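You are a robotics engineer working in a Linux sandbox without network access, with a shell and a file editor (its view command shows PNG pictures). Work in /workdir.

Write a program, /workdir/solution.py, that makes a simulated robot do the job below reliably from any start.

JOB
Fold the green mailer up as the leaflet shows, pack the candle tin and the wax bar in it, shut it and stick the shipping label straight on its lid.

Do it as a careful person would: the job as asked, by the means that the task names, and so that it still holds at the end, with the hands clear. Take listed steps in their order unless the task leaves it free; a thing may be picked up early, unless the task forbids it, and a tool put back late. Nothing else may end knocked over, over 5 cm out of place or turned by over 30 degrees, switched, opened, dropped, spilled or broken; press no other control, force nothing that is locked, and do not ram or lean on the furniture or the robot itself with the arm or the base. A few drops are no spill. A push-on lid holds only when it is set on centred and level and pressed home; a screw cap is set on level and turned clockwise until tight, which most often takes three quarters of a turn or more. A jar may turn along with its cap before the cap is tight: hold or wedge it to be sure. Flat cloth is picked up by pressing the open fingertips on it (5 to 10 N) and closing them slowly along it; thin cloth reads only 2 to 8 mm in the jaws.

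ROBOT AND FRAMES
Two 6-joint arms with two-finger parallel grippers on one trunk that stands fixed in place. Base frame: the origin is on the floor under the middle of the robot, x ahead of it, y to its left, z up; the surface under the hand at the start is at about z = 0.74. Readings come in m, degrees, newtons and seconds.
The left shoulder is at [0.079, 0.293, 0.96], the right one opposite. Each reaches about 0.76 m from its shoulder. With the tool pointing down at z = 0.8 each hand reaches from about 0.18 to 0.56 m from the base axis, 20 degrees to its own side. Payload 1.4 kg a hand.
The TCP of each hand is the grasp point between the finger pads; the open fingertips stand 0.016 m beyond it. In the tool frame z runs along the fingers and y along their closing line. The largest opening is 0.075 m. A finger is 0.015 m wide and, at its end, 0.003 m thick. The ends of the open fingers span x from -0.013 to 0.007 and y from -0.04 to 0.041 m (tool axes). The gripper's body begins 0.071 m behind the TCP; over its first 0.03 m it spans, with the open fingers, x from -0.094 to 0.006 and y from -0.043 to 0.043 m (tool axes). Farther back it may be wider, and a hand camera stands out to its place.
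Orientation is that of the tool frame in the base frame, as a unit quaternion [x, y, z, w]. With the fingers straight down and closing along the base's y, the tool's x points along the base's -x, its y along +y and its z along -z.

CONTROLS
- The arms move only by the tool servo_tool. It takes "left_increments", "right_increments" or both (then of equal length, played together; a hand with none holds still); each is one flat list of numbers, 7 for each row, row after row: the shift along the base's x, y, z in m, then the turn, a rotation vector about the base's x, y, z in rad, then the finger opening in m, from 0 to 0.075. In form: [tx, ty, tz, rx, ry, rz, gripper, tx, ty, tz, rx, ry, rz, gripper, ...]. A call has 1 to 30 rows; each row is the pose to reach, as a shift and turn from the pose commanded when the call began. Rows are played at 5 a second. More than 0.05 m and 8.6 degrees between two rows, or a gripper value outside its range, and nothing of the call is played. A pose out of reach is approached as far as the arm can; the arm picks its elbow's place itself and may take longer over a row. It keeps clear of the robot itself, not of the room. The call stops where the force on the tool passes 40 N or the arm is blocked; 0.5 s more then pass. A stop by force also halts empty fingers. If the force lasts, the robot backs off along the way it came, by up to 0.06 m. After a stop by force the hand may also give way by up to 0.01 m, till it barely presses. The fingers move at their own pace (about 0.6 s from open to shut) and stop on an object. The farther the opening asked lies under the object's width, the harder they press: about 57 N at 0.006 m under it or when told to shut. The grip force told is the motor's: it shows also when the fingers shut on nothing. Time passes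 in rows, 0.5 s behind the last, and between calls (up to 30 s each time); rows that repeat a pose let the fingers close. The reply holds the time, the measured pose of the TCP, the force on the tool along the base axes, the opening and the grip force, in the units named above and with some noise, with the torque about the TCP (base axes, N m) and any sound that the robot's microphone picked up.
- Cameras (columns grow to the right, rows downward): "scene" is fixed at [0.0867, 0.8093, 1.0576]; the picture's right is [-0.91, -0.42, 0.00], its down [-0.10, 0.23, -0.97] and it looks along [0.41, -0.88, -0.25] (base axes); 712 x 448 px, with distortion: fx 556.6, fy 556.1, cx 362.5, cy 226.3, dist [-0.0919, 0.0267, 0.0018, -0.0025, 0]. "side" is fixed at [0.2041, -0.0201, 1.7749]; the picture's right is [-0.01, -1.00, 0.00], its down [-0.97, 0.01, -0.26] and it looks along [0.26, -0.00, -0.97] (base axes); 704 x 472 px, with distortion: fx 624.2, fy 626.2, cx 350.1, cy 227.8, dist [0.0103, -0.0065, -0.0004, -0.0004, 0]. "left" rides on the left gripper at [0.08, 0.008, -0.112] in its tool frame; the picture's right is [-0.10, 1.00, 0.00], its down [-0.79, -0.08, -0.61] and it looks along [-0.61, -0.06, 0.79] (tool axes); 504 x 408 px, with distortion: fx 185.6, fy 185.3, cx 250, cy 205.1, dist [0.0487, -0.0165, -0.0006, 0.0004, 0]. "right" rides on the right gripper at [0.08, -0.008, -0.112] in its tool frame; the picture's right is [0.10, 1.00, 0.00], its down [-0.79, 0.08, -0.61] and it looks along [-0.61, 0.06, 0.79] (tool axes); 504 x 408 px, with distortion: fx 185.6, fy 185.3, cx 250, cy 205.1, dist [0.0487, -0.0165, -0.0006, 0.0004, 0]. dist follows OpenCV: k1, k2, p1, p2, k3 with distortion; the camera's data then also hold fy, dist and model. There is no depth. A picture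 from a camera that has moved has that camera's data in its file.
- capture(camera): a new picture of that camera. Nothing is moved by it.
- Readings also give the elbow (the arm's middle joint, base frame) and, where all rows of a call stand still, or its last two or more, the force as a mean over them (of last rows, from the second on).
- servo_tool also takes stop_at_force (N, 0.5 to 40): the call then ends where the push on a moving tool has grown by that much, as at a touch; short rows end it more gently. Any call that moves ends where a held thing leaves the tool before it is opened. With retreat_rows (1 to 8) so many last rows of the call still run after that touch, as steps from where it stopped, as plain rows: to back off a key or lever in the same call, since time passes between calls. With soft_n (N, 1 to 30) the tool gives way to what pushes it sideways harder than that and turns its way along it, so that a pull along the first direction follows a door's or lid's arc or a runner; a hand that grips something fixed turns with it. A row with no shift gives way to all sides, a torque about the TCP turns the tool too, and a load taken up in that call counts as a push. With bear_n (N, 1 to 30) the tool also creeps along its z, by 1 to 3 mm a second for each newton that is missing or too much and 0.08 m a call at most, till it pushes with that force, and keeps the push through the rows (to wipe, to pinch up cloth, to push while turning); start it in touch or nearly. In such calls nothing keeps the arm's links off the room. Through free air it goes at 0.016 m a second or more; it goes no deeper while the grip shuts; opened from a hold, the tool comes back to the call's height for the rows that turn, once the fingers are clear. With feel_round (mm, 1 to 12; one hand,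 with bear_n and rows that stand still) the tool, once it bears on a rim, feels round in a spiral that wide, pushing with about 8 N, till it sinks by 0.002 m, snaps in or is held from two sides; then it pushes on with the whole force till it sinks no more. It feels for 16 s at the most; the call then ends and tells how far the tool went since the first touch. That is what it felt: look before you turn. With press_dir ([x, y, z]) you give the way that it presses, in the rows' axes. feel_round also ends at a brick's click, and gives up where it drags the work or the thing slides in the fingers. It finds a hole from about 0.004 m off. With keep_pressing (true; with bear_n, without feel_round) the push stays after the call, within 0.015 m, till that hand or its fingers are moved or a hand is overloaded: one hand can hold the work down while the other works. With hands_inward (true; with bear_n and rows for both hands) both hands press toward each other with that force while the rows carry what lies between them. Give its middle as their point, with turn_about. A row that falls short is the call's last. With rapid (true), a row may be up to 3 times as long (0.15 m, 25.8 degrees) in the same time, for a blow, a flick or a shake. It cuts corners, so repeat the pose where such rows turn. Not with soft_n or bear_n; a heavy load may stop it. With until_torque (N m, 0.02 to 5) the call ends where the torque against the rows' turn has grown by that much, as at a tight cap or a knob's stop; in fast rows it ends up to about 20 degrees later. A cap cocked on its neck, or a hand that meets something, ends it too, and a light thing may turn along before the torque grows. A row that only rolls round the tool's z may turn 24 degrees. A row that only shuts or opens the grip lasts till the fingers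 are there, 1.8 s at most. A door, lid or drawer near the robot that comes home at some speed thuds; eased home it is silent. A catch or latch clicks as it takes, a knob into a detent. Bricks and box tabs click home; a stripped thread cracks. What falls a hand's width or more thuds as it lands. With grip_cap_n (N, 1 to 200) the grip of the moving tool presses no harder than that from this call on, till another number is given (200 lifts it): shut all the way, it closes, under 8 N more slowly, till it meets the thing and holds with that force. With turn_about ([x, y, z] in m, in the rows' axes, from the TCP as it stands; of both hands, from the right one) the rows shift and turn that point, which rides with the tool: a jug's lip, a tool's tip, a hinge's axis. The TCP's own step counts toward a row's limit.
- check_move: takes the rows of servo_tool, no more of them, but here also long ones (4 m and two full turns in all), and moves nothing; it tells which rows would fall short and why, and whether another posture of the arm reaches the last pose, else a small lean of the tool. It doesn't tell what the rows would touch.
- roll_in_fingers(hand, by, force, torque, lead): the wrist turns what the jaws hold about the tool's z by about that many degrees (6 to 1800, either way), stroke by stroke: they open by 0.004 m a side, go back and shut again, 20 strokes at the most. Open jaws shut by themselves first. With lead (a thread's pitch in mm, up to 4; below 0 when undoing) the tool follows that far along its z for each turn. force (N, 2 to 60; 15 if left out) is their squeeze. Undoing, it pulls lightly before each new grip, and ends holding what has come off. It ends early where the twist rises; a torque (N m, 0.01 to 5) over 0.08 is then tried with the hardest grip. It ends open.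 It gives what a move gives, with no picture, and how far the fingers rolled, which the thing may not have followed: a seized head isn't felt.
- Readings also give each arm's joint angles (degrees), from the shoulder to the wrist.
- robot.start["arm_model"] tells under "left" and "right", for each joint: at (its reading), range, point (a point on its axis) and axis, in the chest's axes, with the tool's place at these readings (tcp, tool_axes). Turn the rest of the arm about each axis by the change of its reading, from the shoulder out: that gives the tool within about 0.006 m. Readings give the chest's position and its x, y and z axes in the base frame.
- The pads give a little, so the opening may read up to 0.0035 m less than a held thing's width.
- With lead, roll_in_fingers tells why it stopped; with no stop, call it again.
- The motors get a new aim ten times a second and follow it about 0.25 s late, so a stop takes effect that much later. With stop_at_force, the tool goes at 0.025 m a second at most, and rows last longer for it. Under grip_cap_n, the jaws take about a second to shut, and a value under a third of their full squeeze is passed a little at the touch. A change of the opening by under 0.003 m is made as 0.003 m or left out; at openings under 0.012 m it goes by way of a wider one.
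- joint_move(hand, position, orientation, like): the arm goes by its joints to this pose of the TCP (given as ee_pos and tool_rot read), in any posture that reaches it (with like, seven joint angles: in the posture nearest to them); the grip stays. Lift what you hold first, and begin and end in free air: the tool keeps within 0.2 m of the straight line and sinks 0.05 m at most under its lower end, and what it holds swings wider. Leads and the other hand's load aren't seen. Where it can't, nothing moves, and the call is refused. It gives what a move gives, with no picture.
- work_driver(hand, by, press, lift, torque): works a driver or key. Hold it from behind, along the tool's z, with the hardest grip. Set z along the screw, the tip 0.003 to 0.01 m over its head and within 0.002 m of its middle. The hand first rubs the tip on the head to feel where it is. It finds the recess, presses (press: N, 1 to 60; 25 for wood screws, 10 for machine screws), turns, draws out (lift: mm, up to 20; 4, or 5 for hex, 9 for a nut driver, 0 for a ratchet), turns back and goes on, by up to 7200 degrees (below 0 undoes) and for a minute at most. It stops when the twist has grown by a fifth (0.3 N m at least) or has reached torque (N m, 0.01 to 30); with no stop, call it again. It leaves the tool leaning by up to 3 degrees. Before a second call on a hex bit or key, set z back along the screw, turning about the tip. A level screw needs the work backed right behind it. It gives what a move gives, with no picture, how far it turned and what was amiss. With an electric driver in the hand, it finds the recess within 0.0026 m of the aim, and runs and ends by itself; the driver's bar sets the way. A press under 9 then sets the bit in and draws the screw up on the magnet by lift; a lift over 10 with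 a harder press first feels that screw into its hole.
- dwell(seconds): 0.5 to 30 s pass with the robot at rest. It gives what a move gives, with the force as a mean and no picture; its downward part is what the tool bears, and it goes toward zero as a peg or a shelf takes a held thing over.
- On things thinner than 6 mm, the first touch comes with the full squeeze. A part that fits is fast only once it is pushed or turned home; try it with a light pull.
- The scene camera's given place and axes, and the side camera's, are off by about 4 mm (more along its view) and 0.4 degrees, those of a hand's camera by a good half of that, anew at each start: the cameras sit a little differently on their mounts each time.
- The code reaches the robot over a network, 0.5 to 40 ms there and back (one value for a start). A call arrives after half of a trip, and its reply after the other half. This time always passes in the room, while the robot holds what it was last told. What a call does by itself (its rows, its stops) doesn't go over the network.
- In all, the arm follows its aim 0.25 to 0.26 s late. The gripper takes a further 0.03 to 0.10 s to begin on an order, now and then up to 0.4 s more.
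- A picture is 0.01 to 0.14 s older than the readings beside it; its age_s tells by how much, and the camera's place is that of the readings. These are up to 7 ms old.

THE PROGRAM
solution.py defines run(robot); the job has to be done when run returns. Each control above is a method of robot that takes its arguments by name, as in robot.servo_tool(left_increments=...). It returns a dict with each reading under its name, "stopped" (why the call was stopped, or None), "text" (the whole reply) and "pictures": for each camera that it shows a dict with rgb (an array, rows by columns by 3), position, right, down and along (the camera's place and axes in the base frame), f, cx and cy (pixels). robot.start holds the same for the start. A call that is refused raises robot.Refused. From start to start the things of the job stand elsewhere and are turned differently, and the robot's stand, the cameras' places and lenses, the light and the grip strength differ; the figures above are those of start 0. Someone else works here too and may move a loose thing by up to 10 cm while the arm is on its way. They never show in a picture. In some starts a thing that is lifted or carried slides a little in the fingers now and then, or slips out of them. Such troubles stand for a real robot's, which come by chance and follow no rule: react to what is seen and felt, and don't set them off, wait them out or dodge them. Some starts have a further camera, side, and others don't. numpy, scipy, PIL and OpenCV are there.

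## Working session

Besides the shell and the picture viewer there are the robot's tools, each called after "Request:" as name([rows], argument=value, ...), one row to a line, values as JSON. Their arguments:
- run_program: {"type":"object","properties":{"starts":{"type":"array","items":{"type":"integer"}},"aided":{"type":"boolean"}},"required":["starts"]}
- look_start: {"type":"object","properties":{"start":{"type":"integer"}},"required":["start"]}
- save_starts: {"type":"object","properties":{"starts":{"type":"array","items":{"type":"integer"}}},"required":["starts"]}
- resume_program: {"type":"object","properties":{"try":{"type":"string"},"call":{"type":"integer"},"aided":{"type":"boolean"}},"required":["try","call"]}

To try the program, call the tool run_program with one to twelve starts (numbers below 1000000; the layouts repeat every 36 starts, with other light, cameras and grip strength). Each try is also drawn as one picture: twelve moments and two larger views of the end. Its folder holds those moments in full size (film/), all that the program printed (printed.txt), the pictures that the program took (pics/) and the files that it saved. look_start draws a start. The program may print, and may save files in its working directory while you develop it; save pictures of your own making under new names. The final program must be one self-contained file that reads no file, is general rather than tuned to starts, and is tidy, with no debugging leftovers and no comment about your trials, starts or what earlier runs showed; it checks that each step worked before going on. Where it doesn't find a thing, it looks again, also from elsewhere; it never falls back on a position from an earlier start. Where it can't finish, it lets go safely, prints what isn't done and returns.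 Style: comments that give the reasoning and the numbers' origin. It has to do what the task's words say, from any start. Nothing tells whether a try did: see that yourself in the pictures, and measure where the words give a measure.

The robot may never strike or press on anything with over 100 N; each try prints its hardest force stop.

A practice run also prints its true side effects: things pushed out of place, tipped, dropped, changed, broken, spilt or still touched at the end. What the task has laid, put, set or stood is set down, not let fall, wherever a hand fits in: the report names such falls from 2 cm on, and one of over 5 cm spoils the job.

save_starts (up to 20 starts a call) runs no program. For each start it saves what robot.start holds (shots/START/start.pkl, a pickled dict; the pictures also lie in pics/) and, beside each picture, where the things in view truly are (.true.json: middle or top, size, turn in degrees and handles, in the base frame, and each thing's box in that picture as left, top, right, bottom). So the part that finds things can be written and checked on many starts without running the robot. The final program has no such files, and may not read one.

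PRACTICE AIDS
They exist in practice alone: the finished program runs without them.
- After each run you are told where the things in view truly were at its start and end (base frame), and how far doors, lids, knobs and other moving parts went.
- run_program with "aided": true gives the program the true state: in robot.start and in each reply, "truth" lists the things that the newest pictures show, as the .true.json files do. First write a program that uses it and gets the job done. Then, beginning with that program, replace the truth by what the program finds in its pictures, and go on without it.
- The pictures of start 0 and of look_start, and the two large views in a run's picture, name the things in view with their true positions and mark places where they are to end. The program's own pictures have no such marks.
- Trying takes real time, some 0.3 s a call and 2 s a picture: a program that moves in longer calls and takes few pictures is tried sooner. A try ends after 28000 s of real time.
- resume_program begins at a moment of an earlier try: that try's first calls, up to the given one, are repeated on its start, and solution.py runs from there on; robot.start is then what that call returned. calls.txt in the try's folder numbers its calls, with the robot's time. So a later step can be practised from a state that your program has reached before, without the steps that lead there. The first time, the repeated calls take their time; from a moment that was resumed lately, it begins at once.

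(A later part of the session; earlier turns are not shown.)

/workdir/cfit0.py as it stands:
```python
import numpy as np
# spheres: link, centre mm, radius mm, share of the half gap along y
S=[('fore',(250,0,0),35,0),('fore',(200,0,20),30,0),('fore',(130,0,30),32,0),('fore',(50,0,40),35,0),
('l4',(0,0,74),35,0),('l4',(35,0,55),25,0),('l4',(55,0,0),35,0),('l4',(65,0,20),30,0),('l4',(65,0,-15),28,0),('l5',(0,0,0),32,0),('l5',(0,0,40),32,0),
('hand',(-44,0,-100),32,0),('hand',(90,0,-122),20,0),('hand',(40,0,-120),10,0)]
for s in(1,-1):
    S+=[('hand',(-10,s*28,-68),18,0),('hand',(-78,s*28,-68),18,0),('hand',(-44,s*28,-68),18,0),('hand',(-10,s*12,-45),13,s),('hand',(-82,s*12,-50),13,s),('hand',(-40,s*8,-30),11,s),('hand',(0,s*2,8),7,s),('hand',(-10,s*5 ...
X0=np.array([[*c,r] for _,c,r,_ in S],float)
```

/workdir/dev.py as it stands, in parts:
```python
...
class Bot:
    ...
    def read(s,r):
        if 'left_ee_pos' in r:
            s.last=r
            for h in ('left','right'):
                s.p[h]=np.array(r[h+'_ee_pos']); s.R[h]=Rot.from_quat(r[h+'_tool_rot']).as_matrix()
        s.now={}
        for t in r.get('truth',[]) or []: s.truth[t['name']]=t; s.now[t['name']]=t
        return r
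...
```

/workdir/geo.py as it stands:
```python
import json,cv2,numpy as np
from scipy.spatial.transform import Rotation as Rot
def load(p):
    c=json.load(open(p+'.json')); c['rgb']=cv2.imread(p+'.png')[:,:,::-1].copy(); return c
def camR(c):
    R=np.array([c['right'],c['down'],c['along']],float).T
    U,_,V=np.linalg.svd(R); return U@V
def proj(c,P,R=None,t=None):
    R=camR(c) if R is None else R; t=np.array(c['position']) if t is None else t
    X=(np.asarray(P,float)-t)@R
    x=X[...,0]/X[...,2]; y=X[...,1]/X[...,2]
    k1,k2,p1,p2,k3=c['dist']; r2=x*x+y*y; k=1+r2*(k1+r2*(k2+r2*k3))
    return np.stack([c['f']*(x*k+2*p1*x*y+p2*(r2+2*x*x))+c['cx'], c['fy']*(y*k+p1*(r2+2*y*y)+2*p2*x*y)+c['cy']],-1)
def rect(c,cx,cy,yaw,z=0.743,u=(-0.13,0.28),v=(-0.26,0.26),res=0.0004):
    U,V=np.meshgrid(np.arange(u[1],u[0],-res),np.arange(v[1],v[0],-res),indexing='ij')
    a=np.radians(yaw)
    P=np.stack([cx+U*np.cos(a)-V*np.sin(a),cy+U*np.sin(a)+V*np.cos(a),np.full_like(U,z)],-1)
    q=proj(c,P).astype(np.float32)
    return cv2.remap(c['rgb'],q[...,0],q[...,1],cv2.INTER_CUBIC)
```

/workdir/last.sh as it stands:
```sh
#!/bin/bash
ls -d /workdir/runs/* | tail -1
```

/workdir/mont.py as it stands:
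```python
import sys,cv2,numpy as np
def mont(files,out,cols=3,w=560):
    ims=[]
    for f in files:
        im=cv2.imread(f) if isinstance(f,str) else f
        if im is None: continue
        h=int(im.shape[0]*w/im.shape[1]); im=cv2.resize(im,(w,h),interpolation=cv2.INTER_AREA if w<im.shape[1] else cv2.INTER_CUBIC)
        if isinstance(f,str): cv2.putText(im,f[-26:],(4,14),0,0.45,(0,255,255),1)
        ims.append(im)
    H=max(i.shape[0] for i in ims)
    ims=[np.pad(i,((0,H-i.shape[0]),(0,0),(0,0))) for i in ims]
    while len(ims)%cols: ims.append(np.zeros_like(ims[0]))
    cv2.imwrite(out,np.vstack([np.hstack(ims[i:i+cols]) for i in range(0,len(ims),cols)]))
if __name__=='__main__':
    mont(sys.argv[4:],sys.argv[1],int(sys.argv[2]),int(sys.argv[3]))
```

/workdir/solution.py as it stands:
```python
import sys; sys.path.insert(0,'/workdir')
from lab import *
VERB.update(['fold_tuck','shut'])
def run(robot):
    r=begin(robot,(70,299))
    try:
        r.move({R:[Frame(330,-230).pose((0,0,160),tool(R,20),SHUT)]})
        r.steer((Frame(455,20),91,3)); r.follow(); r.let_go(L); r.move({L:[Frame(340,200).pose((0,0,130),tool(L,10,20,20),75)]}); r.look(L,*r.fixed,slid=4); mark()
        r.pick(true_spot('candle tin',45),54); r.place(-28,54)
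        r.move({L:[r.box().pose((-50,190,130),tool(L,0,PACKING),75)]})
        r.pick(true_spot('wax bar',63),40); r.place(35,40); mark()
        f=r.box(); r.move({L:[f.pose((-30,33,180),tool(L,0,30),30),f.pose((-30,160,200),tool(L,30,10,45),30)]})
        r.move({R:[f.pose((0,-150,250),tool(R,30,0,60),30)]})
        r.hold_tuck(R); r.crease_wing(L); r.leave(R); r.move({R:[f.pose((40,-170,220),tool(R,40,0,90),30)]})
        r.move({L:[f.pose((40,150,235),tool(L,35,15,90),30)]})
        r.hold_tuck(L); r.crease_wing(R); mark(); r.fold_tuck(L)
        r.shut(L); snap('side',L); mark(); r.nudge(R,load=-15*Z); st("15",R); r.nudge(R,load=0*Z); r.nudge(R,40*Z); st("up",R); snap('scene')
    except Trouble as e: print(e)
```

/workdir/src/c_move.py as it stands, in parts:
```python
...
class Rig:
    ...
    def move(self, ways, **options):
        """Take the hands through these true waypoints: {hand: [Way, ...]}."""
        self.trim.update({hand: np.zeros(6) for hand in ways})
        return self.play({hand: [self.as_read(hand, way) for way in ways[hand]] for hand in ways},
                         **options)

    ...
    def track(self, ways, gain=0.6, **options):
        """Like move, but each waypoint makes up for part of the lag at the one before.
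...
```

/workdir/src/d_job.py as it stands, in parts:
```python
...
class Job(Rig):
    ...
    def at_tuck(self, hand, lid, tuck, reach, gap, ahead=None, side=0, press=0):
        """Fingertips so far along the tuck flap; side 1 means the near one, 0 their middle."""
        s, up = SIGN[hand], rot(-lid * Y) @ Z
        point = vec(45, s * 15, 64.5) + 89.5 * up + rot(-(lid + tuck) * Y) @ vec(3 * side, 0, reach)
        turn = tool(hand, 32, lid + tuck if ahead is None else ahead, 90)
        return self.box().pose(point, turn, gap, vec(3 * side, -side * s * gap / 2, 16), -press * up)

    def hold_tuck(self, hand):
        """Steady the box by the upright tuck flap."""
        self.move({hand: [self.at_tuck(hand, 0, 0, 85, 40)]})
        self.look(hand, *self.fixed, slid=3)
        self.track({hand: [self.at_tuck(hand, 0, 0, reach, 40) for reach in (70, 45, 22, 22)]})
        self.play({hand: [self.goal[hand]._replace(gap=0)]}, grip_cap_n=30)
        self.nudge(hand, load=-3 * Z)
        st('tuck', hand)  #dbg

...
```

```bash
cd /workdir; cat src/b_see.py; cat lab.py; cat show.sh; cat dry.py
```

```text
# ------------------------------------------------------------------------------ seeing

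class Picture:
    """An undistorted picture with its camera, and which of its pixels are card or background."""

    def __init__(self, camera, data):
        self.camera = camera
        self.focal = vec(data["f"], data.get("fy", data["f"]))
        self.centre = vec(data["cx"], data["cy"])
        lens = np.vstack([np.c_[np.diag(self.focal), self.centre], Z])
        self.rgb = cv2.undistort(np.ascontiguousarray(data["rgb"]), lens,
                                 vec(*data.get("dist", [0] * 5)))
        axes = np.array([data["right"], data["down"], data["along"]], float).T
        self.read = Rotation.from_matrix(axes).as_matrix(), 1000 * vec(*data["position"])
        self.turn, self.eye = self.read
        smooth = cv2.GaussianBlur(self.rgb.astype(np.float32), (0, 0), 0.6)
        self.bright = smooth.mean(-1)
        # The card scores about +0.3 and the table -0.25; the black hands could hide either.
        self.green = (smooth[..., 1] - smooth[..., 0]) / (self.bright + 10)
        self.card = self.green > 0.13
        self.bare = (self.green < -0.15) | ((self.green < 0.02) & (self.bright > 90))
        self.bare &= self.bright > 22

    def project(self, points, pose=None):
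        turn, eye = pose or (self.turn, self.eye)
        local = (points - eye) @ turn
        return local[..., :2] / np.maximum(local[..., 2:], 1e-3) * self.focal + self.centre

    def rays(self, pixels):
        flat = (pixels - self.centre) / self.focal
        return np.concatenate([flat, np.ones_like(flat[..., :1])], -1) @ self.turn.T

    def on_plane(self, pixels, height):
        rays = self.rays(pixels)
        return self.eye + rays * (height - self.eye[2]) / rays[..., 2:]

    @staticmethod
    def sample(image, pixels):
        return map_coordinates(image.astype(np.float32), [pixels[..., 1], pixels[..., 0]], order=1)


class Belief:
    """Kalman filter over the arms' errors, the cameras' errors and the pose and creases of the box.

    The tool lies up to 12 mm and 6 degrees from where it is read.  Most of that is a constant
    offset of each joint and a shift of the whole arm, which nearly cancel at the fingertips in the
    rest posture; the rest ("play") changes with the posture.  All are learnt by fitting the
    outline of the card, which is known to a fraction of a mm, in every picture.
    """
    OFFSET = vec(0.8, 0.8, 1.2, 2.5, 2.5, 2.5)
    PLAY = vec(0.15, 0.2, 0.25, 0.5, 0.5, 0.5)
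    MOUNT = vec(1.2, 1.2, 3, 0.2, 0.2, 0.2)
    GIVE = 0.2  # the gears give by this share of the motors' lag, which no reading shows
    STAND = vec(4, 4, 7, 0.35, 0.35, 0.35)

    def __init__(self, rest):
        spreads = {"box": vec(8, 8, 0.3, 0.2, 0.2, 3), "creases": np.full(len(PANELS) - 1, 0.3),
                   "scene": self.STAND, "side": self.STAND}
        for hand in SIGN:
            spreads.update({hand: self.MOUNT, hand + " offset": self.OFFSET, hand + " play": self.PLAY,
                            hand + " shift": vec(5, 5, 5)})
        ends = np.cumsum([len(s) for s in spreads.values()])
        self.at = {name: np.arange(end - len(s), end) for (name, s), end in zip(spreads.items(), ends)}
        self.at.update(zip(list(PANEL)[1:], self.at["creases"]))
        self.at.update(zip(("x", "y", "z", "roll", "pitch", "yaw"), self.at["box"]))
        self.x = np.zeros(ends[-1])
        self.cov = np.diag(np.concatenate(list(spreads.values())) ** 2)
        for hand, (place, turn) in rest.items():
            axes, points = joint_axes(hand, place, turn)
            tie = np.eye(len(self.x))
            tie[np.ix_(self.at[hand + " shift"], self.at[hand + " offset"])] = (
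                np.radians(np.cross(axes, points - place)).T)
            self.cov = tie @ self.cov @ tie.T
        self.x[self.at["z"]] = TABLE
        self.posture = {hand: np.zeros((6, 3)) for hand in SIGN}

    def __getitem__(self, name):
        return self.x[self.at[name]]

    def spread(self, name):
        return np.sqrt(np.diag(self.cov))[self.at[name]]

    def expect(self, name, value, spread):
        """Forget what was known of these values; this is what they should be now."""
        at = self.at[name]
        self.x[at] = value
        self.cov[at, :] = self.cov[:, at] = 0
        self.cov[at, at] = np.square(spread)

    def loosen(self, name, spread):
        self.cov[self.at[name], self.at[name]] += np.square(spread)

    def kept(self, hand, axes):
        """Share of the play last seen that still holds in another posture."""
        return 0.9 * np.exp(-np.sum((axes - self.posture[hand]) ** 2))

    def true_pose(self, hand, place, turn, load):
        axes, points = joint_axes(hand, place, turn)
        errors = self[hand + " offset"] + self.kept(hand, axes) * self[hand + " play"]
        errors -= self.GIVE * strain(axes, points, place + turn @ TIP, load)
        extra, shift = bent(axes, points, errors)
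        return extra @ place + shift + self[hand + " shift"], extra @ turn

    def read_pose(self, hand, place, turn, load):
        """What the arm has to read for its tool to be truly at this pose."""
        aim, aim_turn = place, turn
        for _ in range(3):
            got, got_turn = self.true_pose(hand, aim, aim_turn, load)
            aim_turn = turn @ got_turn.T @ aim_turn
            aim = aim + place - got
        return aim, aim_turn

    def poses(self, x=None):
        x = self.x if x is None else x
        return panel_poses(x[self.at["box"]], x[self.at["creases"]])

    def camera_pose(self, pic, x):
        turn, eye = pic.read
        mount = x[self.at[pic.camera]]
        turn, eye = turn @ rot(mount[3:]), eye + turn @ mount[:3]
        if pic.camera in SIGN:
            errors = x[self.at[pic.camera + " offset"]] + x[self.at[pic.camera + " play"]]
            extra, shift = bent(*pic.joints, errors - self.GIVE * pic.strain)
            turn, eye = extra @ turn, extra @ eye + shift + x[self.at[pic.camera + " shift"]]
        return turn, eye

    def take_in(self, pic, place=None, turn=None, load=None):
        """Give a new picture its camera's pose; a hand's picture comes with the tool's reading."""
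        if pic.camera in SIGN:
            pic.joints = joint_axes(pic.camera, place, turn)
            pic.strain = strain(*pic.joints, place + turn @ TIP, load)
            kept, at = self.kept(pic.camera, pic.joints[0]), self.at[pic.camera + " play"]
            self.x[at] *= kept
            self.cov[at, :] *= kept
            self.cov[:, at] *= kept
            self.loosen(pic.camera + " play", self.PLAY * np.sqrt(1 - kept ** 2))
            self.posture[pic.camera] = pic.joints[0]
        pic.turn, pic.eye = self.camera_pose(pic, self.x)

    def outline(self, pic):
        """Border points that should stand against the background, with their outward normals."""
        turns, shifts = poses = self.poses()
        turns, shifts = turns[RIM_PANEL], shifts[RIM_PANEL]
        points = np.einsum("nij,nj->ni", turns, RIM) + shifts
        out, up = np.einsum("nij,nj->ni", turns, RIM_OUT), turns[:, :, 2]
        pixels = pic.project(points)
        along = unit(pic.project(points + np.cross(up, out)) - pixels + 1e-9)
        normals = along[:, ::-1] * vec(1, -1)
        normals *= np.sign(np.sum((pic.project(points + out) - pixels) * normals, 1))[:, None]
        # The cut edges are brown like the table, so the green ends with the face that is seen.
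        face = np.sign(np.sum((pic.eye - points) * up, 1))[:, None]
        pixels = pic.project(points + face * up * HALF_CARD)
        good = np.all((pixels > 4) & (pixels < vec(*pic.card.shape[::-1]) - 5), 1)
        good &= np.abs(np.sum(unit(pic.eye - points) * up, 1)) > 0.15
        good &= (face[:, 0] > 0) | (points[:, 2] > self["z"] + 6)  # a wall's foot is lost in shadow
        cut = np.sum((pic.project(points - face * up * HALF_CARD) - pixels) * normals, 1).clip(0)
        for beyond in (1.5, 4):
            rays = pic.rays(pixels + (cut[:, None] + beyond) * normals)
            good[good] = ~meets_card(pic.eye, rays[good], poses)
        return RIM_PANEL[good], (RIM + face * Z * HALF_CARD)[good], normals[good]

    def slopes(self, pic, panels, points, normals):
        """Pixels of these points, and how far they move along their normals with each value."""
        def pixels(x, poses=None, pose=None):
            turns, shifts = poses or self.poses(x)
            world = np.einsum("nij,nj->ni", turns[panels], points) + shifts[panels]
            return pic.project(world, pose or self.camera_pose(pic, x))

        now, poses = pixels(self.x), self.poses()
        slopes = np.zeros((len(points), len(self.x)))
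        for name, at in self.at.items():
            if np.ndim(at) and (name in ("box", "creases") or name.split()[0] == pic.camera):
                for i in at:
                    x = self.x.copy()
                    x[i] += 0.05
                    moved = pixels(x, poses if name.split()[0] == pic.camera else None)
                    slopes[:, i] = np.sum((moved - now) * normals, 1) / 0.05
        return now, slopes

    @staticmethod
    def edges(pic, pixels, normals, reach):
        """Distance along each normal to the nearest step from card to background, or nan."""
        steps = np.arange(-reach.max() - 2, reach.max() + 2.1, 0.5)
        line = pixels[:, None] + steps[:, None] * normals[:, None]
        green, bare = pic.sample(pic.green, line), pic.sample(pic.bare, line) > 0.9
        windows = np.lib.stride_tricks.sliding_window_view(green, 9, axis=1)
        drop = windows[..., 0] - windows[..., -1]
        good = (windows[..., 0] > 0.13) & bare[:, 8:] & (np.abs(steps[4:-4]) <= reach[:, None])
        score = np.where(good, drop * (1 - 0.3 * np.abs(steps[4:-4]) / reach[:, None]), 0)
        best, rows = score.argmax(1), np.arange(len(pixels))
        window = windows[rows, best]
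        share = np.clip((window - window[:, -1:]) / (drop[rows, best, None] + 1e-9), 0, 1)
        return np.where(score.max(1) > 0.12, steps[best] + 0.5 * share.sum(1) - 0.25, np.nan)

    def fit(self, pics):
        """Fit everything to the card's outline in these pictures, coarse to fine.

        Returns the number of outline points that were found where the result has them.
        """
        prior, weight = self.x.copy(), np.linalg.inv(self.cov)
        total, gaps = weight, np.zeros(0)
        for reach in (26, 18, 12, 8, 5, 3, 3):
            rows, gaps = [np.zeros((0, len(prior)))], [[]]
            for pic in pics:
                panels, points, normals = self.outline(pic)
                if len(points):
                    pixels, slopes = self.slopes(pic, panels, points, normals)
                    likely = 3 + 3 * np.sqrt(np.sum(slopes @ self.cov * slopes, 1))
                    found = self.edges(pic, pixels, normals, np.minimum(likely, reach))
                    rows.append(slopes[np.isfinite(found)])
                    gaps.append(found[np.isfinite(found)])
            rows, gaps, step = np.vstack(rows), np.concatenate(gaps), np.zeros(len(prior))
            for _ in range(4):
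                # Neighbours share their errors, so each point counts as good to 1.5 px only.
                trust = 1 / 1.5 ** 2 / (1 + ((gaps - rows @ step) / (reach / 4)) ** 2)
                total = weight + rows.T * trust @ rows
                step = np.linalg.solve(total, rows.T * trust @ gaps + weight @ (prior - self.x))
            self.x += step
            for pic in pics:
                pic.turn, pic.eye = self.camera_pose(pic, self.x)
        self.cov = np.linalg.inv(total)
        return int(np.sum(np.abs(gaps) < 1.5))

    def misfit(self, pics, x=None):
        """Area, in mm squared, where the pictures and this state of the box disagree."""
        poses, area = self.poses(x), 0
        for pic in pics:
            size = np.linalg.norm(self["box"][:3] - pic.eye) / pic.focal[0]
            stride = max(1, round(3.5 / size))
            card, bare = pic.card[::stride, ::stride], pic.bare[::stride, ::stride]
            rays = pic.rays(stride * np.argwhere(card | bare)[:, ::-1])
            near = np.linalg.norm(np.cross(unit(rays), self["box"][:3] - pic.eye), axis=1) < 270
            wrong = meets_card(pic.eye, rays[near], poses) != card[card | bare][near]
            area += wrong.sum() * (stride * size) ** 2
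        return area

    def choose(self, pics, names, options, spread):
        """Take the one of these values that explains the pictures best."""
        def misfit(option):
            x = self.x.copy()
            x[[self.at[name] for name in names]] = option
            return self.misfit(pics, x)

        best = min(options, key=misfit)
        for name, value in zip(names, np.atleast_1d(best)):
            self.expect(name, value, spread)


MAP_CELL = 4.0
MAP_X, MAP_Y = np.arange(-100, 1000, MAP_CELL), np.arange(-700, 800, MAP_CELL)


def from_above(pic, image, height=TABLE):
    """An image of this picture laid on a level plane, on the grid MAP_X by MAP_Y."""
    grid = np.stack(np.meshgrid(MAP_X, MAP_Y, [height], indexing="ij"), -1)[:, :, 0]
    return pic.sample(image, pic.project(grid))


def find_blank(pics):
    """(x, y, yaw) where the flat blank fits the pictures best, and the share of it that was seen."""
    votes = sum(from_above(pic, pic.card * 1.0 - pic.bare) for pic in pics).clip(-1, 1)
    shape = cv2.resize((CHART >= 0).astype(np.float32), None, fx=1 / MAP_CELL, fy=1 / MAP_CELL,
                       interpolation=cv2.INTER_AREA)
    shape, middle = np.pad(shape, 8), len(shape) / 2 + 7.5
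    best = (-1, None)
    for yaw in range(-180, 180, 3):
        turned = cv2.warpAffine(shape, cv2.getRotationMatrix2D((middle, middle), yaw, 1), shape.shape)
        score = cv2.matchTemplate(votes, turned, cv2.TM_CCORR) / shape.sum()
        i, j = np.unravel_index(score.argmax(), score.shape)
        place = vec(MAP_X[i], MAP_Y[j]) + middle * MAP_CELL
        best = max(best, (score[i, j], (*place, yaw)), key=lambda b: b[0])
    return best[1], best[0]
"""development wrapper: builds the sources, logs, keeps pictures"""
import glob,sys,pickle,os,re
for _f in sorted(glob.glob('/workdir/src/*.py')): exec(compile(open(_f).read(),_f,'exec'))
np.set_printoptions(precision=1,suppress=True,linewidth=200)
DRY=False; TRUTH={}; RIG=None
SH={'green mailer ':'','left':'L','right':'R',' front ear':'fe',' back ear':'be',' inner wall':'in',' outer wall':'out',' wall top':'top',' lid wing':'wing','front wall':'F','back wall':'B','tuck flap':'tuck',' inner':'in',' outer':'out',' top':'top',' wing':'wing','front':'F','back':'B'}
def short(n):
    for k,v in SH.items(): n=n.replace(k,v)
    return n
LONG={short(n):n for n in PANEL}
def ints(a): return '('+' '.join('%.0f'%x for x in a)+')'
LAST={}
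def boxof(m): return vec(*(1000*vec(*m['centre'])-[0,0,741.5]),m['tilt'],(m['yaw']+270)%360-180)
def state(rig,now):
    B=rig.belief; o=[]
    for s,n in list(LONG.items())[1:]:
        t=now.get(s,{}).get('now'); e=B[n]
        if t is not None and abs(t-e)>4: o.append('%s=%.0f/%.0f'%(s,e,t)+('?' if B.spread(n)>3 else ''))
    m=now.get('green mailer'); b=B['box']
    return ' '.join(o)+(' box'+ints(b-[0,0,TABLE,0,0,0]) if not m else ' err'+ints([*(b[:3]-[0,0,TABLE]-boxof(m)[:3]),b[3],b[4],b[5]-boxof(m)[4]]))
def tstate(now,force=()):
    o=[]
    for s,t in now.items():
        if 'now' in t and abs(t['now']-LAST.get(s,0))>(1.5 if s not in force else -1): o.append('%s=%.0f'%(s,t['now'])); LAST[s]=t['now']
    m=now.get('green mailer')
    if m and np.abs(boxof(m)-LAST.get('box',0)).max()>2.1: LAST['box']=boxof(m); o.append(ints(boxof(m)))
    for n in ('candle tin','wax bar'):
        if m and n in now:
            b=boxof(m); p=(rot(-b[4]*Z)@(1000*vec(*now[n]['centre'])-[b[0],b[1],743]))
            if abs(p[1])<90 and np.abs(p[:2]-LAST.get(n,0)).max()>2.5: LAST[n]=p[:2]; o.append(n[:3]+ints(p[:2]))
    return ' '.join(o)
def line():
    f=sys._getframe()
    while f and ('c_move' in f.f_code.co_filename or 'lab.py' in f.f_code.co_filename or 'dry.py' in f.f_code.co_filename or f.f_code.co_filename=='<string>'): f=f.f_back
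    return '%s:%d'%(f.f_code.co_name,f.f_lineno) if f else ''
def overlay(B,pic,name):
    k=2 if pic.camera in SIGN else 3
    im=cv2.resize(pic.rgb[:,:,::-1],None,fx=k,fy=k,interpolation=cv2.INTER_CUBIC); T,S=B.poses()
    pa,pt,_=B.outline(pic); P=np.einsum('nij,nj->ni',T[pa],pt)+S[pa]
    for p in pic.project(P): cv2.circle(im,tuple(int(x) for x in (p+0.5)*k),1,(0,0,255),-1)
    if pic.camera not in SIGN:
        c=(pic.project(B['box'][:3]+50*Z)*k).astype(int); x=np.clip(c[0]-504,0,im.shape[1]-1008); y=np.clip(c[1]-408,0,im.shape[0]-816); im=im[y:y+816,x:x+1008]
    os.makedirs('ov',exist_ok=True); cv2.imwrite('ov/%s.jpg'%name,im)
class Spy:
    def __init__(s,robot): s.r=robot; s.start=robot.start; s.Refused=robot.Refused; s.n=0; s.now={}; s.fresh={}
    def __getattr__(s,name):
        def call(**kw):
            r=getattr(s.r,name)(**kw); s.n+=1
            if r.get('truth'):
                s.now={short(t['name']):t for t in r['truth']}; TRUTH.update(s.now); s.fresh.update(s.now)
            if name!='capture':
                s.fresh=dict(s.now)
                ex={k:v for k,v in r.items() if not k.startswith(('chest','truth','pictures','text','time','stopped','stops so')) and not k.endswith(('_ee_pos','_tool_rot','force','_torque','_gap','angles','_elbow','z of')) and v}
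                if ex: print('  EXTRA',s.n,line(),str(ex)[:170])
                if r['stopped']: print('  STOP',s.n,line(),r['stopped'][17:75].replace('the ',''))
            return r
        return call
_fit=Belief.fit
def fit(self,pics):
    if DRY or not pics: return 999
    before=pickle.dumps((self.x,self.cov,self.posture)); n=_fit(self,pics); s=RIG.robot
    print('  see',s.n,line(),n,state(RIG,s.fresh),tstate(s.fresh))
    for p in pics: overlay(self,p,'%03d_%s'%(s.n,p.camera))
    pickle.dump((before,[(p.camera,p.rgb,p.focal,p.centre,p.read,getattr(p,'joints',None),getattr(p,'strain',None)) for p in pics],dict(s.fresh)),open('ov/%03d.pkl'%s.n,'wb'))
    return n
Belief.fit=fit
def st(tag,*hands,only=None):
    r=RIG; f=r.box(); o=[]
    for h in hands: o.append('%s%s lag%s F%s g%.0f/%.0fN'%(h[0],ints(f.local(r.point(h))),ints(r.goal[h].place-r.read[h][0]),ints(r.force[h]),r.width[h],r.reply[h+'_grip_force']))
    print(tag,r.robot.n,*o,'|',tstate(r.robot.now))
def snap(*cams):
    """pictures that are only looked at"""
    if DRY: return
    for c in cams or RIG.fixed:
        p=Picture(c,RIG.robot.capture(camera=c)['pictures'][c])
        if c in SIGN: p.joints=joint_axes(c,*RIG.read[c]); p.strain=strain(*p.joints,RIG.read[c][0],RIG.goal[c].load)
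        p.turn,p.eye=RIG.belief.camera_pose(p,RIG.belief.x); overlay(RIG.belief,p,'%03d_%s'%(RIG.robot.n,c))
    print('  snap',RIG.robot.n,tstate(RIG.robot.fresh))
def mark():
    """state for resuming after the last call"""
    if not DRY: pickle.dump({k:v for k,v in RIG.__dict__.items() if k not in('robot','reply')},open('mark%03d.pkl'%RIG.robot.n,'wb')); print('MARK',RIG.robot.n)
def begin(robot,resume=None,cls=None):
    global RIG
    cls=cls or globals().get('Job',Rig)
    if not DRY: sys.stdout=open('log.txt','w',buffering=1)
    spy=Spy(robot)
    if resume:
        RIG=cls.__new__(cls); RIG.__dict__.update(pickle.load(open(glob.glob('/workdir/runs/%03d_*/mark%03d.pkl'%resume)[0],'rb'))); RIG.robot=spy; spy.n=resume[1]
        RIG.__dict__.setdefault('trim',{h:np.zeros(6) for h in SIGN})
        if DRY: robot.st={h:(RIG.aim[h][0]/1000,RIG.aim[h][1],RIG.aim[h][2]/1000) for h in SIGN}
    else: RIG=cls(spy)
    return RIG
VERB=set()
def tline(*hands):
    r=RIG; f=r.box(); who=line()
    if not DRY and who.split(':')[0] in VERB: print(' t',r.robot.n,*['%s%s F%s'%(h[0],ints(f.local(r.point(h))),ints(r.force[h])) for h in hands],tstate(r.robot.now))
def true_spot(name,yaw=None):
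    from laymap import truth
    os.chdir('/workdir'); t=TRUTH.get(name) or truth(26)[name]; os.chdir(HERE)
    return Frame(1000*t['centre'][0],1000*t['centre'][1],t['yaw'] if yaw is None else yaw)
HERE=os.getcwd()
def things():
    f=RIG.box()
    print('  things',*['%s%s y%.0f t%.0f'%(n[:3],ints(f.local(1000*vec(*t['centre']))),t['yaw']-f.yaw,t['tilt']) for n,t in RIG.robot.now.items() if n in('wax bar','candle tin','shipping label')])
#!/bin/bash
# show.sh ncols pattern... : log of the newest run, and a montage of its overlays
cd /workdir; R=${RUN:-$(./last.sh)}; echo $R; [ -z "$NOLOG" ] && { cat $R/log.txt | tail -${TAIL:-200}; grep -A12 Traceback $R/printed.txt | tail -3; }
N=$1; shift; F=""; for p in "$@"; do F="$F $(ls $R/ov/*$p*.jpg)"; done; [ -n "$F" ] && python3 mont.py v/a.png $N $((${W:-1500}/$N)) $F; true
"""dry run: follows the commands exactly and reports reach and collision margins"""
import sys,pickle,numpy as np,kin
from scipy.spatial.transform import Rotation as Rot
S,X=pickle.load(open('/workdir/spheres.pkl','rb'))
X=X.copy(); X[:,3]=np.maximum(X[:,3],[12 if s[0]=='hand' and abs(s[1][2])>40 else 0 for s in S])
def spheres(h,p,R,g):
    q,F,m=kin.ik(h,p,R)
    return np.array([F[l][0]+F[l][1]@(c[:3]/1000+[0,sh*g/2,0]) for (l,_,_,sh),c in zip(S,X)]),q,m
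RAD=X[:,3]/1000
from cfit0 import X0
def margins(st):
    a,qa,ma=spheres('left',*st['left']); b,qb,mb=spheres('right',*st['right'])
    arm=(np.linalg.norm(a[:,None]-b,axis=-1)-RAD[:,None]-RAD).min()*1000
    r0=X0[:,3]/1000
    body=[(np.maximum(c[:,0]-r0-0.152,c[:,2]-r0-0.9)).min()*1000 for c in(a,b)]
    PL=np.array([[x,y,-70] for x in(-20,-90) for y in(-78,78)])/1000
    HW=np.array([[x,y,-52] for x in(6,-94) for y in(-43,43)]+[[100,0,-122]])/1000; tab=[]
    for i,h in enumerate(('left','right')):
        c=st[h][0]+PL@st[h][1].T; body[i]=min(body[i],np.maximum(c[:,0]-0.152,c[:,2]-0.92).min()*1000)
        tab.append((st[h][0]+HW@st[h][1].T)[:,2].min()*1000-745)
    return dict(jl=ma,jr=mb,arm=arm,bl=body[0],br=body[1],tl=tab[0],tr=tab[1]),qa,qb
class Fake:
    class Refused(Exception): pass
    def __init__(s,n):
        s.start=pickle.load(open(f'/workdir/shots/{n}/start.pkl','rb')); s.n=0
        s.st={h:(np.array(s.start[h+'_ee_pos']),Rot.from_quat(s.start[h+'_tool_rot']).as_matrix(),0.075) for h in('left','right')}
    def rep(s):
        r=dict(s.start); r['stopped']=None
        for h,(p,R,g) in s.st.items():
            r[h+'_ee_pos']=list(p); r[h+'_tool_rot']=Rot.from_matrix(R).as_quat(); r[h+'_finger_gap']=max(g,0.0025); r[h+'_force']=[0,0,30 if (p+R[:,2]*0.016)[2]-abs(R[2,1])*g/2<0.746 else 0]
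        r.pop('arm_model'); r['heard']='click'; return r
    def servo_tool(s,**kw):
        s.n+=1; st0=dict(s.st); worst={}
        rows={h:np.reshape(kw[h+'_increments'],(-1,7)) for h in s.st if h+'_increments' in kw}
        for i in range(len(next(iter(rows.values())))):
            for h,r in rows.items(): s.st[h]=(st0[h][0]+r[i,:3],Rot.from_rotvec(r[i,3:6]).as_matrix()@st0[h][1],r[i,6])
            m,qa,qb=margins(s.st)
            for k,v in m.items():
                if v<4 and v<worst.get(k,(9,))[0]: worst[k]=(round(v),i,(qa if k=='jl' else qb).round().tolist() if k[0]=='j' else '')
        if worst and (lab.line(),set(worst))!=getattr(s,'was',0): print('DRY',lab.line(),worst,file=sys.stderr); s.was=(lab.line(),set(worst))
        return s.rep()
    def dwell(s,**kw): return s.rep()
    def capture(s,camera): return s.rep()
if __name__=='__main__':
    import os,io,lab; lab.DRY=True; lab.Belief.choose=lambda *a,**k:None
    f=Fake(int(sys.argv[1])); import solution; os.chdir('/tmp'); sys.stdout=io.StringIO(); solution.run(f); print('calls',f.n,file=sys.stderr)
```

```bash
cd /workdir; cat kin.py; cat laymap.py
```

```text
"""closed-form IK of the arms and link frames"""
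import numpy as np
SH={'left':np.array([0.06,0.3,0.96]),'right':np.array([0.06,-0.3,0.96])}
L1,L2,L4,LW,OFF=0.264,0.2522,0.074,0.1666,0.0440
def ik(h,p,R):
    """returns q (deg: az,j2,j3,j4,j5,j6), frames dict, margin (deg to nearest limit; <0 out)"""
    W=p+R@np.array([-OFF,0,-LW]); t=R[:,2]
    d=W-SH[h]; az=np.arctan2(d[1],d[0]); r=np.array([np.cos(az),np.sin(az),0]); n=np.array([-r[1],r[0],0]); z=np.array([0,0,1.])
    j5=np.arcsin(np.clip(t@n,-1,1)); a=t-(t@n)*n; a/=np.linalg.norm(a)
    P4=W-L4*a; P2=SH[h]+0.02*r; e=P4-P2; D=np.linalg.norm(e)
    c=(L1*L1+D*D-L2*L2)/(2*L1*D)
    reach=(L1+L2-D)
    el=np.arctan2(e[2],e@r)+np.arccos(np.clip(c,-1,1))
    u=np.cos(el)*r+np.sin(el)*z; P3=P2+L1*u; f=(P4-P3)/np.linalg.norm(P4-P3)
    ef=np.arctan2(f[2],f@r); ea=np.arctan2(a[2],a@r)
    q2=90-np.degrees(el); q3=np.degrees(el-ef)+13.8; q4=np.degrees(ef-ea)-13.8
    ax5=np.cross(a,n)            # radially out when the tool points down
    x0=-ax5; y0=np.cross(t,x0)
    j6=np.degrees(np.arctan2(R[:,0]@y0,R[:,0]@x0))
    q=np.array([np.degrees(az),q2,q3,q4,np.degrees(j5),j6])
    m=min(q2+88,118-q2,q3-2,175-q3,88-abs(q4),88-abs(q[4]),118-abs(j6),reach*1000)
    F={'upper':(P2,np.c_[u,n,np.cross(u,n)]),'fore':(P3,np.c_[f,n,np.cross(f,n)]),'l4':(W,np.c_[ax5,n,-a]),'l5':(W,np.c_[x0,y0,t]),'hand':(p,R)}
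    return q,F,m
if __name__=='__main__':
    import pickle
    from scipy.spatial.transform import Rotation as Rot
    f=open('runs/021_start20/moves.pkl','rb')
    for i in range(12):
        _,l=pickle.load(f)
        for h in('left','right'):
            if i%4==0: print(h,ik(h,np.array(l[h+'_ee_pos']),Rot.from_quat(l[h+'_tool_rot']).as_matrix())[0].round(1),l[h+'_joint angles'])
import json,glob,numpy as np,cv2
from geo import *
def truth(s):
    T={}
    for f in glob.glob(f'shots/{s}/pics/000_*.true.json'):
        d=json.load(open(f))
        for t in (d if isinstance(d,list) else d.get('things',d)): T[t['name']]=t
    return T
if __name__=='__main__':
  for s in range(36):
    T=truth(s); o=[]
    for n in('green mailer','candle tin','wax bar','shipping label'):
        t=T.get(n); o.append('%4.0f %4.0f %4.0f'%(1000*t['centre'][0],1000*t['centre'][1],(t['yaw']+(90 if n[0]=='g' else 0)+180)%360-180) if t else '   -    -    -')
    print('%2d'%s,' | '.join(o),len(glob.glob(f'shots/{s}/pics/000_side.png')))
```

```bash
cd /workdir; python3 - <<'E'
s=open('src/d_job.py').read()
s=s.replace("self.move({hand: [self.at_tuck(hand, 0, 0, 85, 40)]})","self.move({hand: [self.at_tuck(hand, 0, 0, 85, 40, 15)]})")
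s=s.replace("self.track({hand: [self.at_tuck(hand, 0, 0, reach, 40) for reach in (70, 45, 22, 22)]})","self.track({hand: [self.at_tuck(hand, 0, 0, reach, 40, ahead) for reach, ahead in ((70, 10), (45, 4), (22, 0), (22, 0))]})")
open('src/d_job.py','w').write(s)
E
sed -i 's/Frame(455,20)/Frame(450,20)/' solution.py; python3 dry.py 26
```

```text
calls 174
```

Request:
resume_program(try="070_start26", call=299, aided=true)

```text
start 26: the program ran to its end; ended at 465 s after 197 calls; force stops 0; side effects: none; picture: runs/077_start26/film.png
truly, at the start (base frame, m): green mailer middle [0.326, 0.017, 0.741], turned -88.0 degrees; candle tin middle [0.334, 0.46, 0.75], turned 85.0 degrees; green mailer inside top [0.33, 0.017, 0.743], turned -88.0 degrees; wax bar middle [0.411, 0.292, 0.749], turned -117.0 degrees; shipping label middle [0.444, -0.267, 0.815], turned -67.0 degrees; green mailer left inner wall middle [0.319, 0.211, 0.741], turned to -0.0 degrees (shut 90.0, open 0.0); green mailer right front ear middle [0.254, -0.096, 0.741], turned to -0.0 degrees (shut 90.0, open 0.0); green mailer left wall top middle [0.32, 0.177, 0.741], turned to -0.0 degrees (shut 90.0, open 0.0); green mailer right outer wall middle [0.331, -0.108, 0.741], turned to -0.0 degrees (shut 90.0, open 0.0); green mailer front wall middle [0.249, 0.014, 0.741], turned to 0.0 degrees (shut 90.0, open 0.0); green mailer right wall top middle [0.332, -0.143, 0.741], turned to -0.0 degrees (shut 90.0, open 0.0); green mailer left outer wall middle [0.322, 0.142, 0.741], turned to -0.0 degrees (shut 90.0, open 0.0); green mailer right inner wall middle [0.334, -0.177, 0.741], turned to -0.0 degrees (shut 90.0, open 0.0); green mailer right back ear middle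 [0.407, -0.09, 0.741], turned to 0.0 degrees (shut 90.0, open 0.0); green mailer left front ear middle [0.246, 0.124, 0.741], turned to -0.0 degrees (shut 90.0, open 0.0); green mailer left back ear middle [0.399, 0.13, 0.741], turned to 0.0 degrees (shut 90.0, open 0.0)
truly, at the end (base frame, m): green mailer middle [0.552, 0.028, 0.741], turned -113.0 degrees; shipping label middle [0.445, -0.268, 0.815], turned -67.0 degrees; green mailer front wall middle [0.509, 0.046, 0.773], turned to 89.2 degrees (shut 90.0, open 0.0); green mailer tuck flap middle [0.512, 0.045, 0.772], turned to 88.1 degrees (shut 90.0, open 0.0); green mailer right wall top middle [0.518, -0.055, 0.805], turned to 80.2 degrees (shut 90.0, open 0.0); green mailer right lid wing middle [0.523, -0.048, 0.78], turned to 91.9 degrees (shut 90.0, open 0.0); green mailer right front ear middle [0.493, -0.045, 0.772], turned to 89.4 degrees (shut 90.0, open 0.0); green mailer lid middle [0.552, 0.028, 0.802], turned to 91.5 degrees (shut 90.0, open 0.0); green mailer right inner wall middle [0.519, -0.052, 0.775], turned to 99.1 degrees (shut 90.0, open 0.0); green mailer right outer wall middle [0.516, -0.058, 0.773], turned to 89.6 degrees (shut 90.0, open 0.0); green mailer left front ear middle [0.562, 0.122, 0.772], turned to 89.4 degrees (shut 90.0, open 0.0); green mailer left lid wing middle [0.584, 0.098, 0.78], turned to 103.0 degrees (shut 90.0, open 0.0); green mailer left wall top middle [0.587, 0.111, 0.805], turned to 80.3 degrees (shut 90.0, open 0.0); green mailer left inner wall middle [0.585, 0.108, 0.775], turned to 98.9 degrees (shut 90.0, open 0.0); green mailer back wall middle [0.594, 0.011, 0.773], turned to 91.2 degrees (shut 90.0, open 0.0); green mailer left outer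 wall middle [0.588, 0.114, 0.773], turned to 89.6 degrees (shut 90.0, open 0.0)
truly, parts that move: green mailer left inner wall turns from 90 (shut) to 0 (open) degrees: -0 at the start, -0 to 99.2 on the way, 98.9 at the end; green mailer right front ear turns from 90 (shut) to 0 (open) degrees: -0 at the start, -0 to 89.4 on the way, 89.4 at the end; green mailer left wall top turns from 90 (shut) to 0 (open) degrees: -0 at the start, -0 to 80.3 on the way, 80.3 at the end; green mailer right outer wall turns from 90 (shut) to 0 (open) degrees: -0 at the start, -0 to 89.6 on the way, 89.6 at the end; green mailer front wall turns from 90 (shut) to 0 (open) degrees: 0 at the start, 0 to 91.2 on the way, 89.2 at the end; green mailer right wall top turns from 90 (shut) to 0 (open) degrees: -0 at the start, -0 to 80.2 on the way, 80.2 at the end; green mailer left outer wall turns from 90 (shut) to 0 (open) degrees: -0 at the start, -0 to 89.6 on the way, 89.6 at the end; green mailer right inner wall turns from 90 (shut) to 0 (open) degrees: -0 at the start, -0 to 99.5 on the way, 99.1 at the end
```

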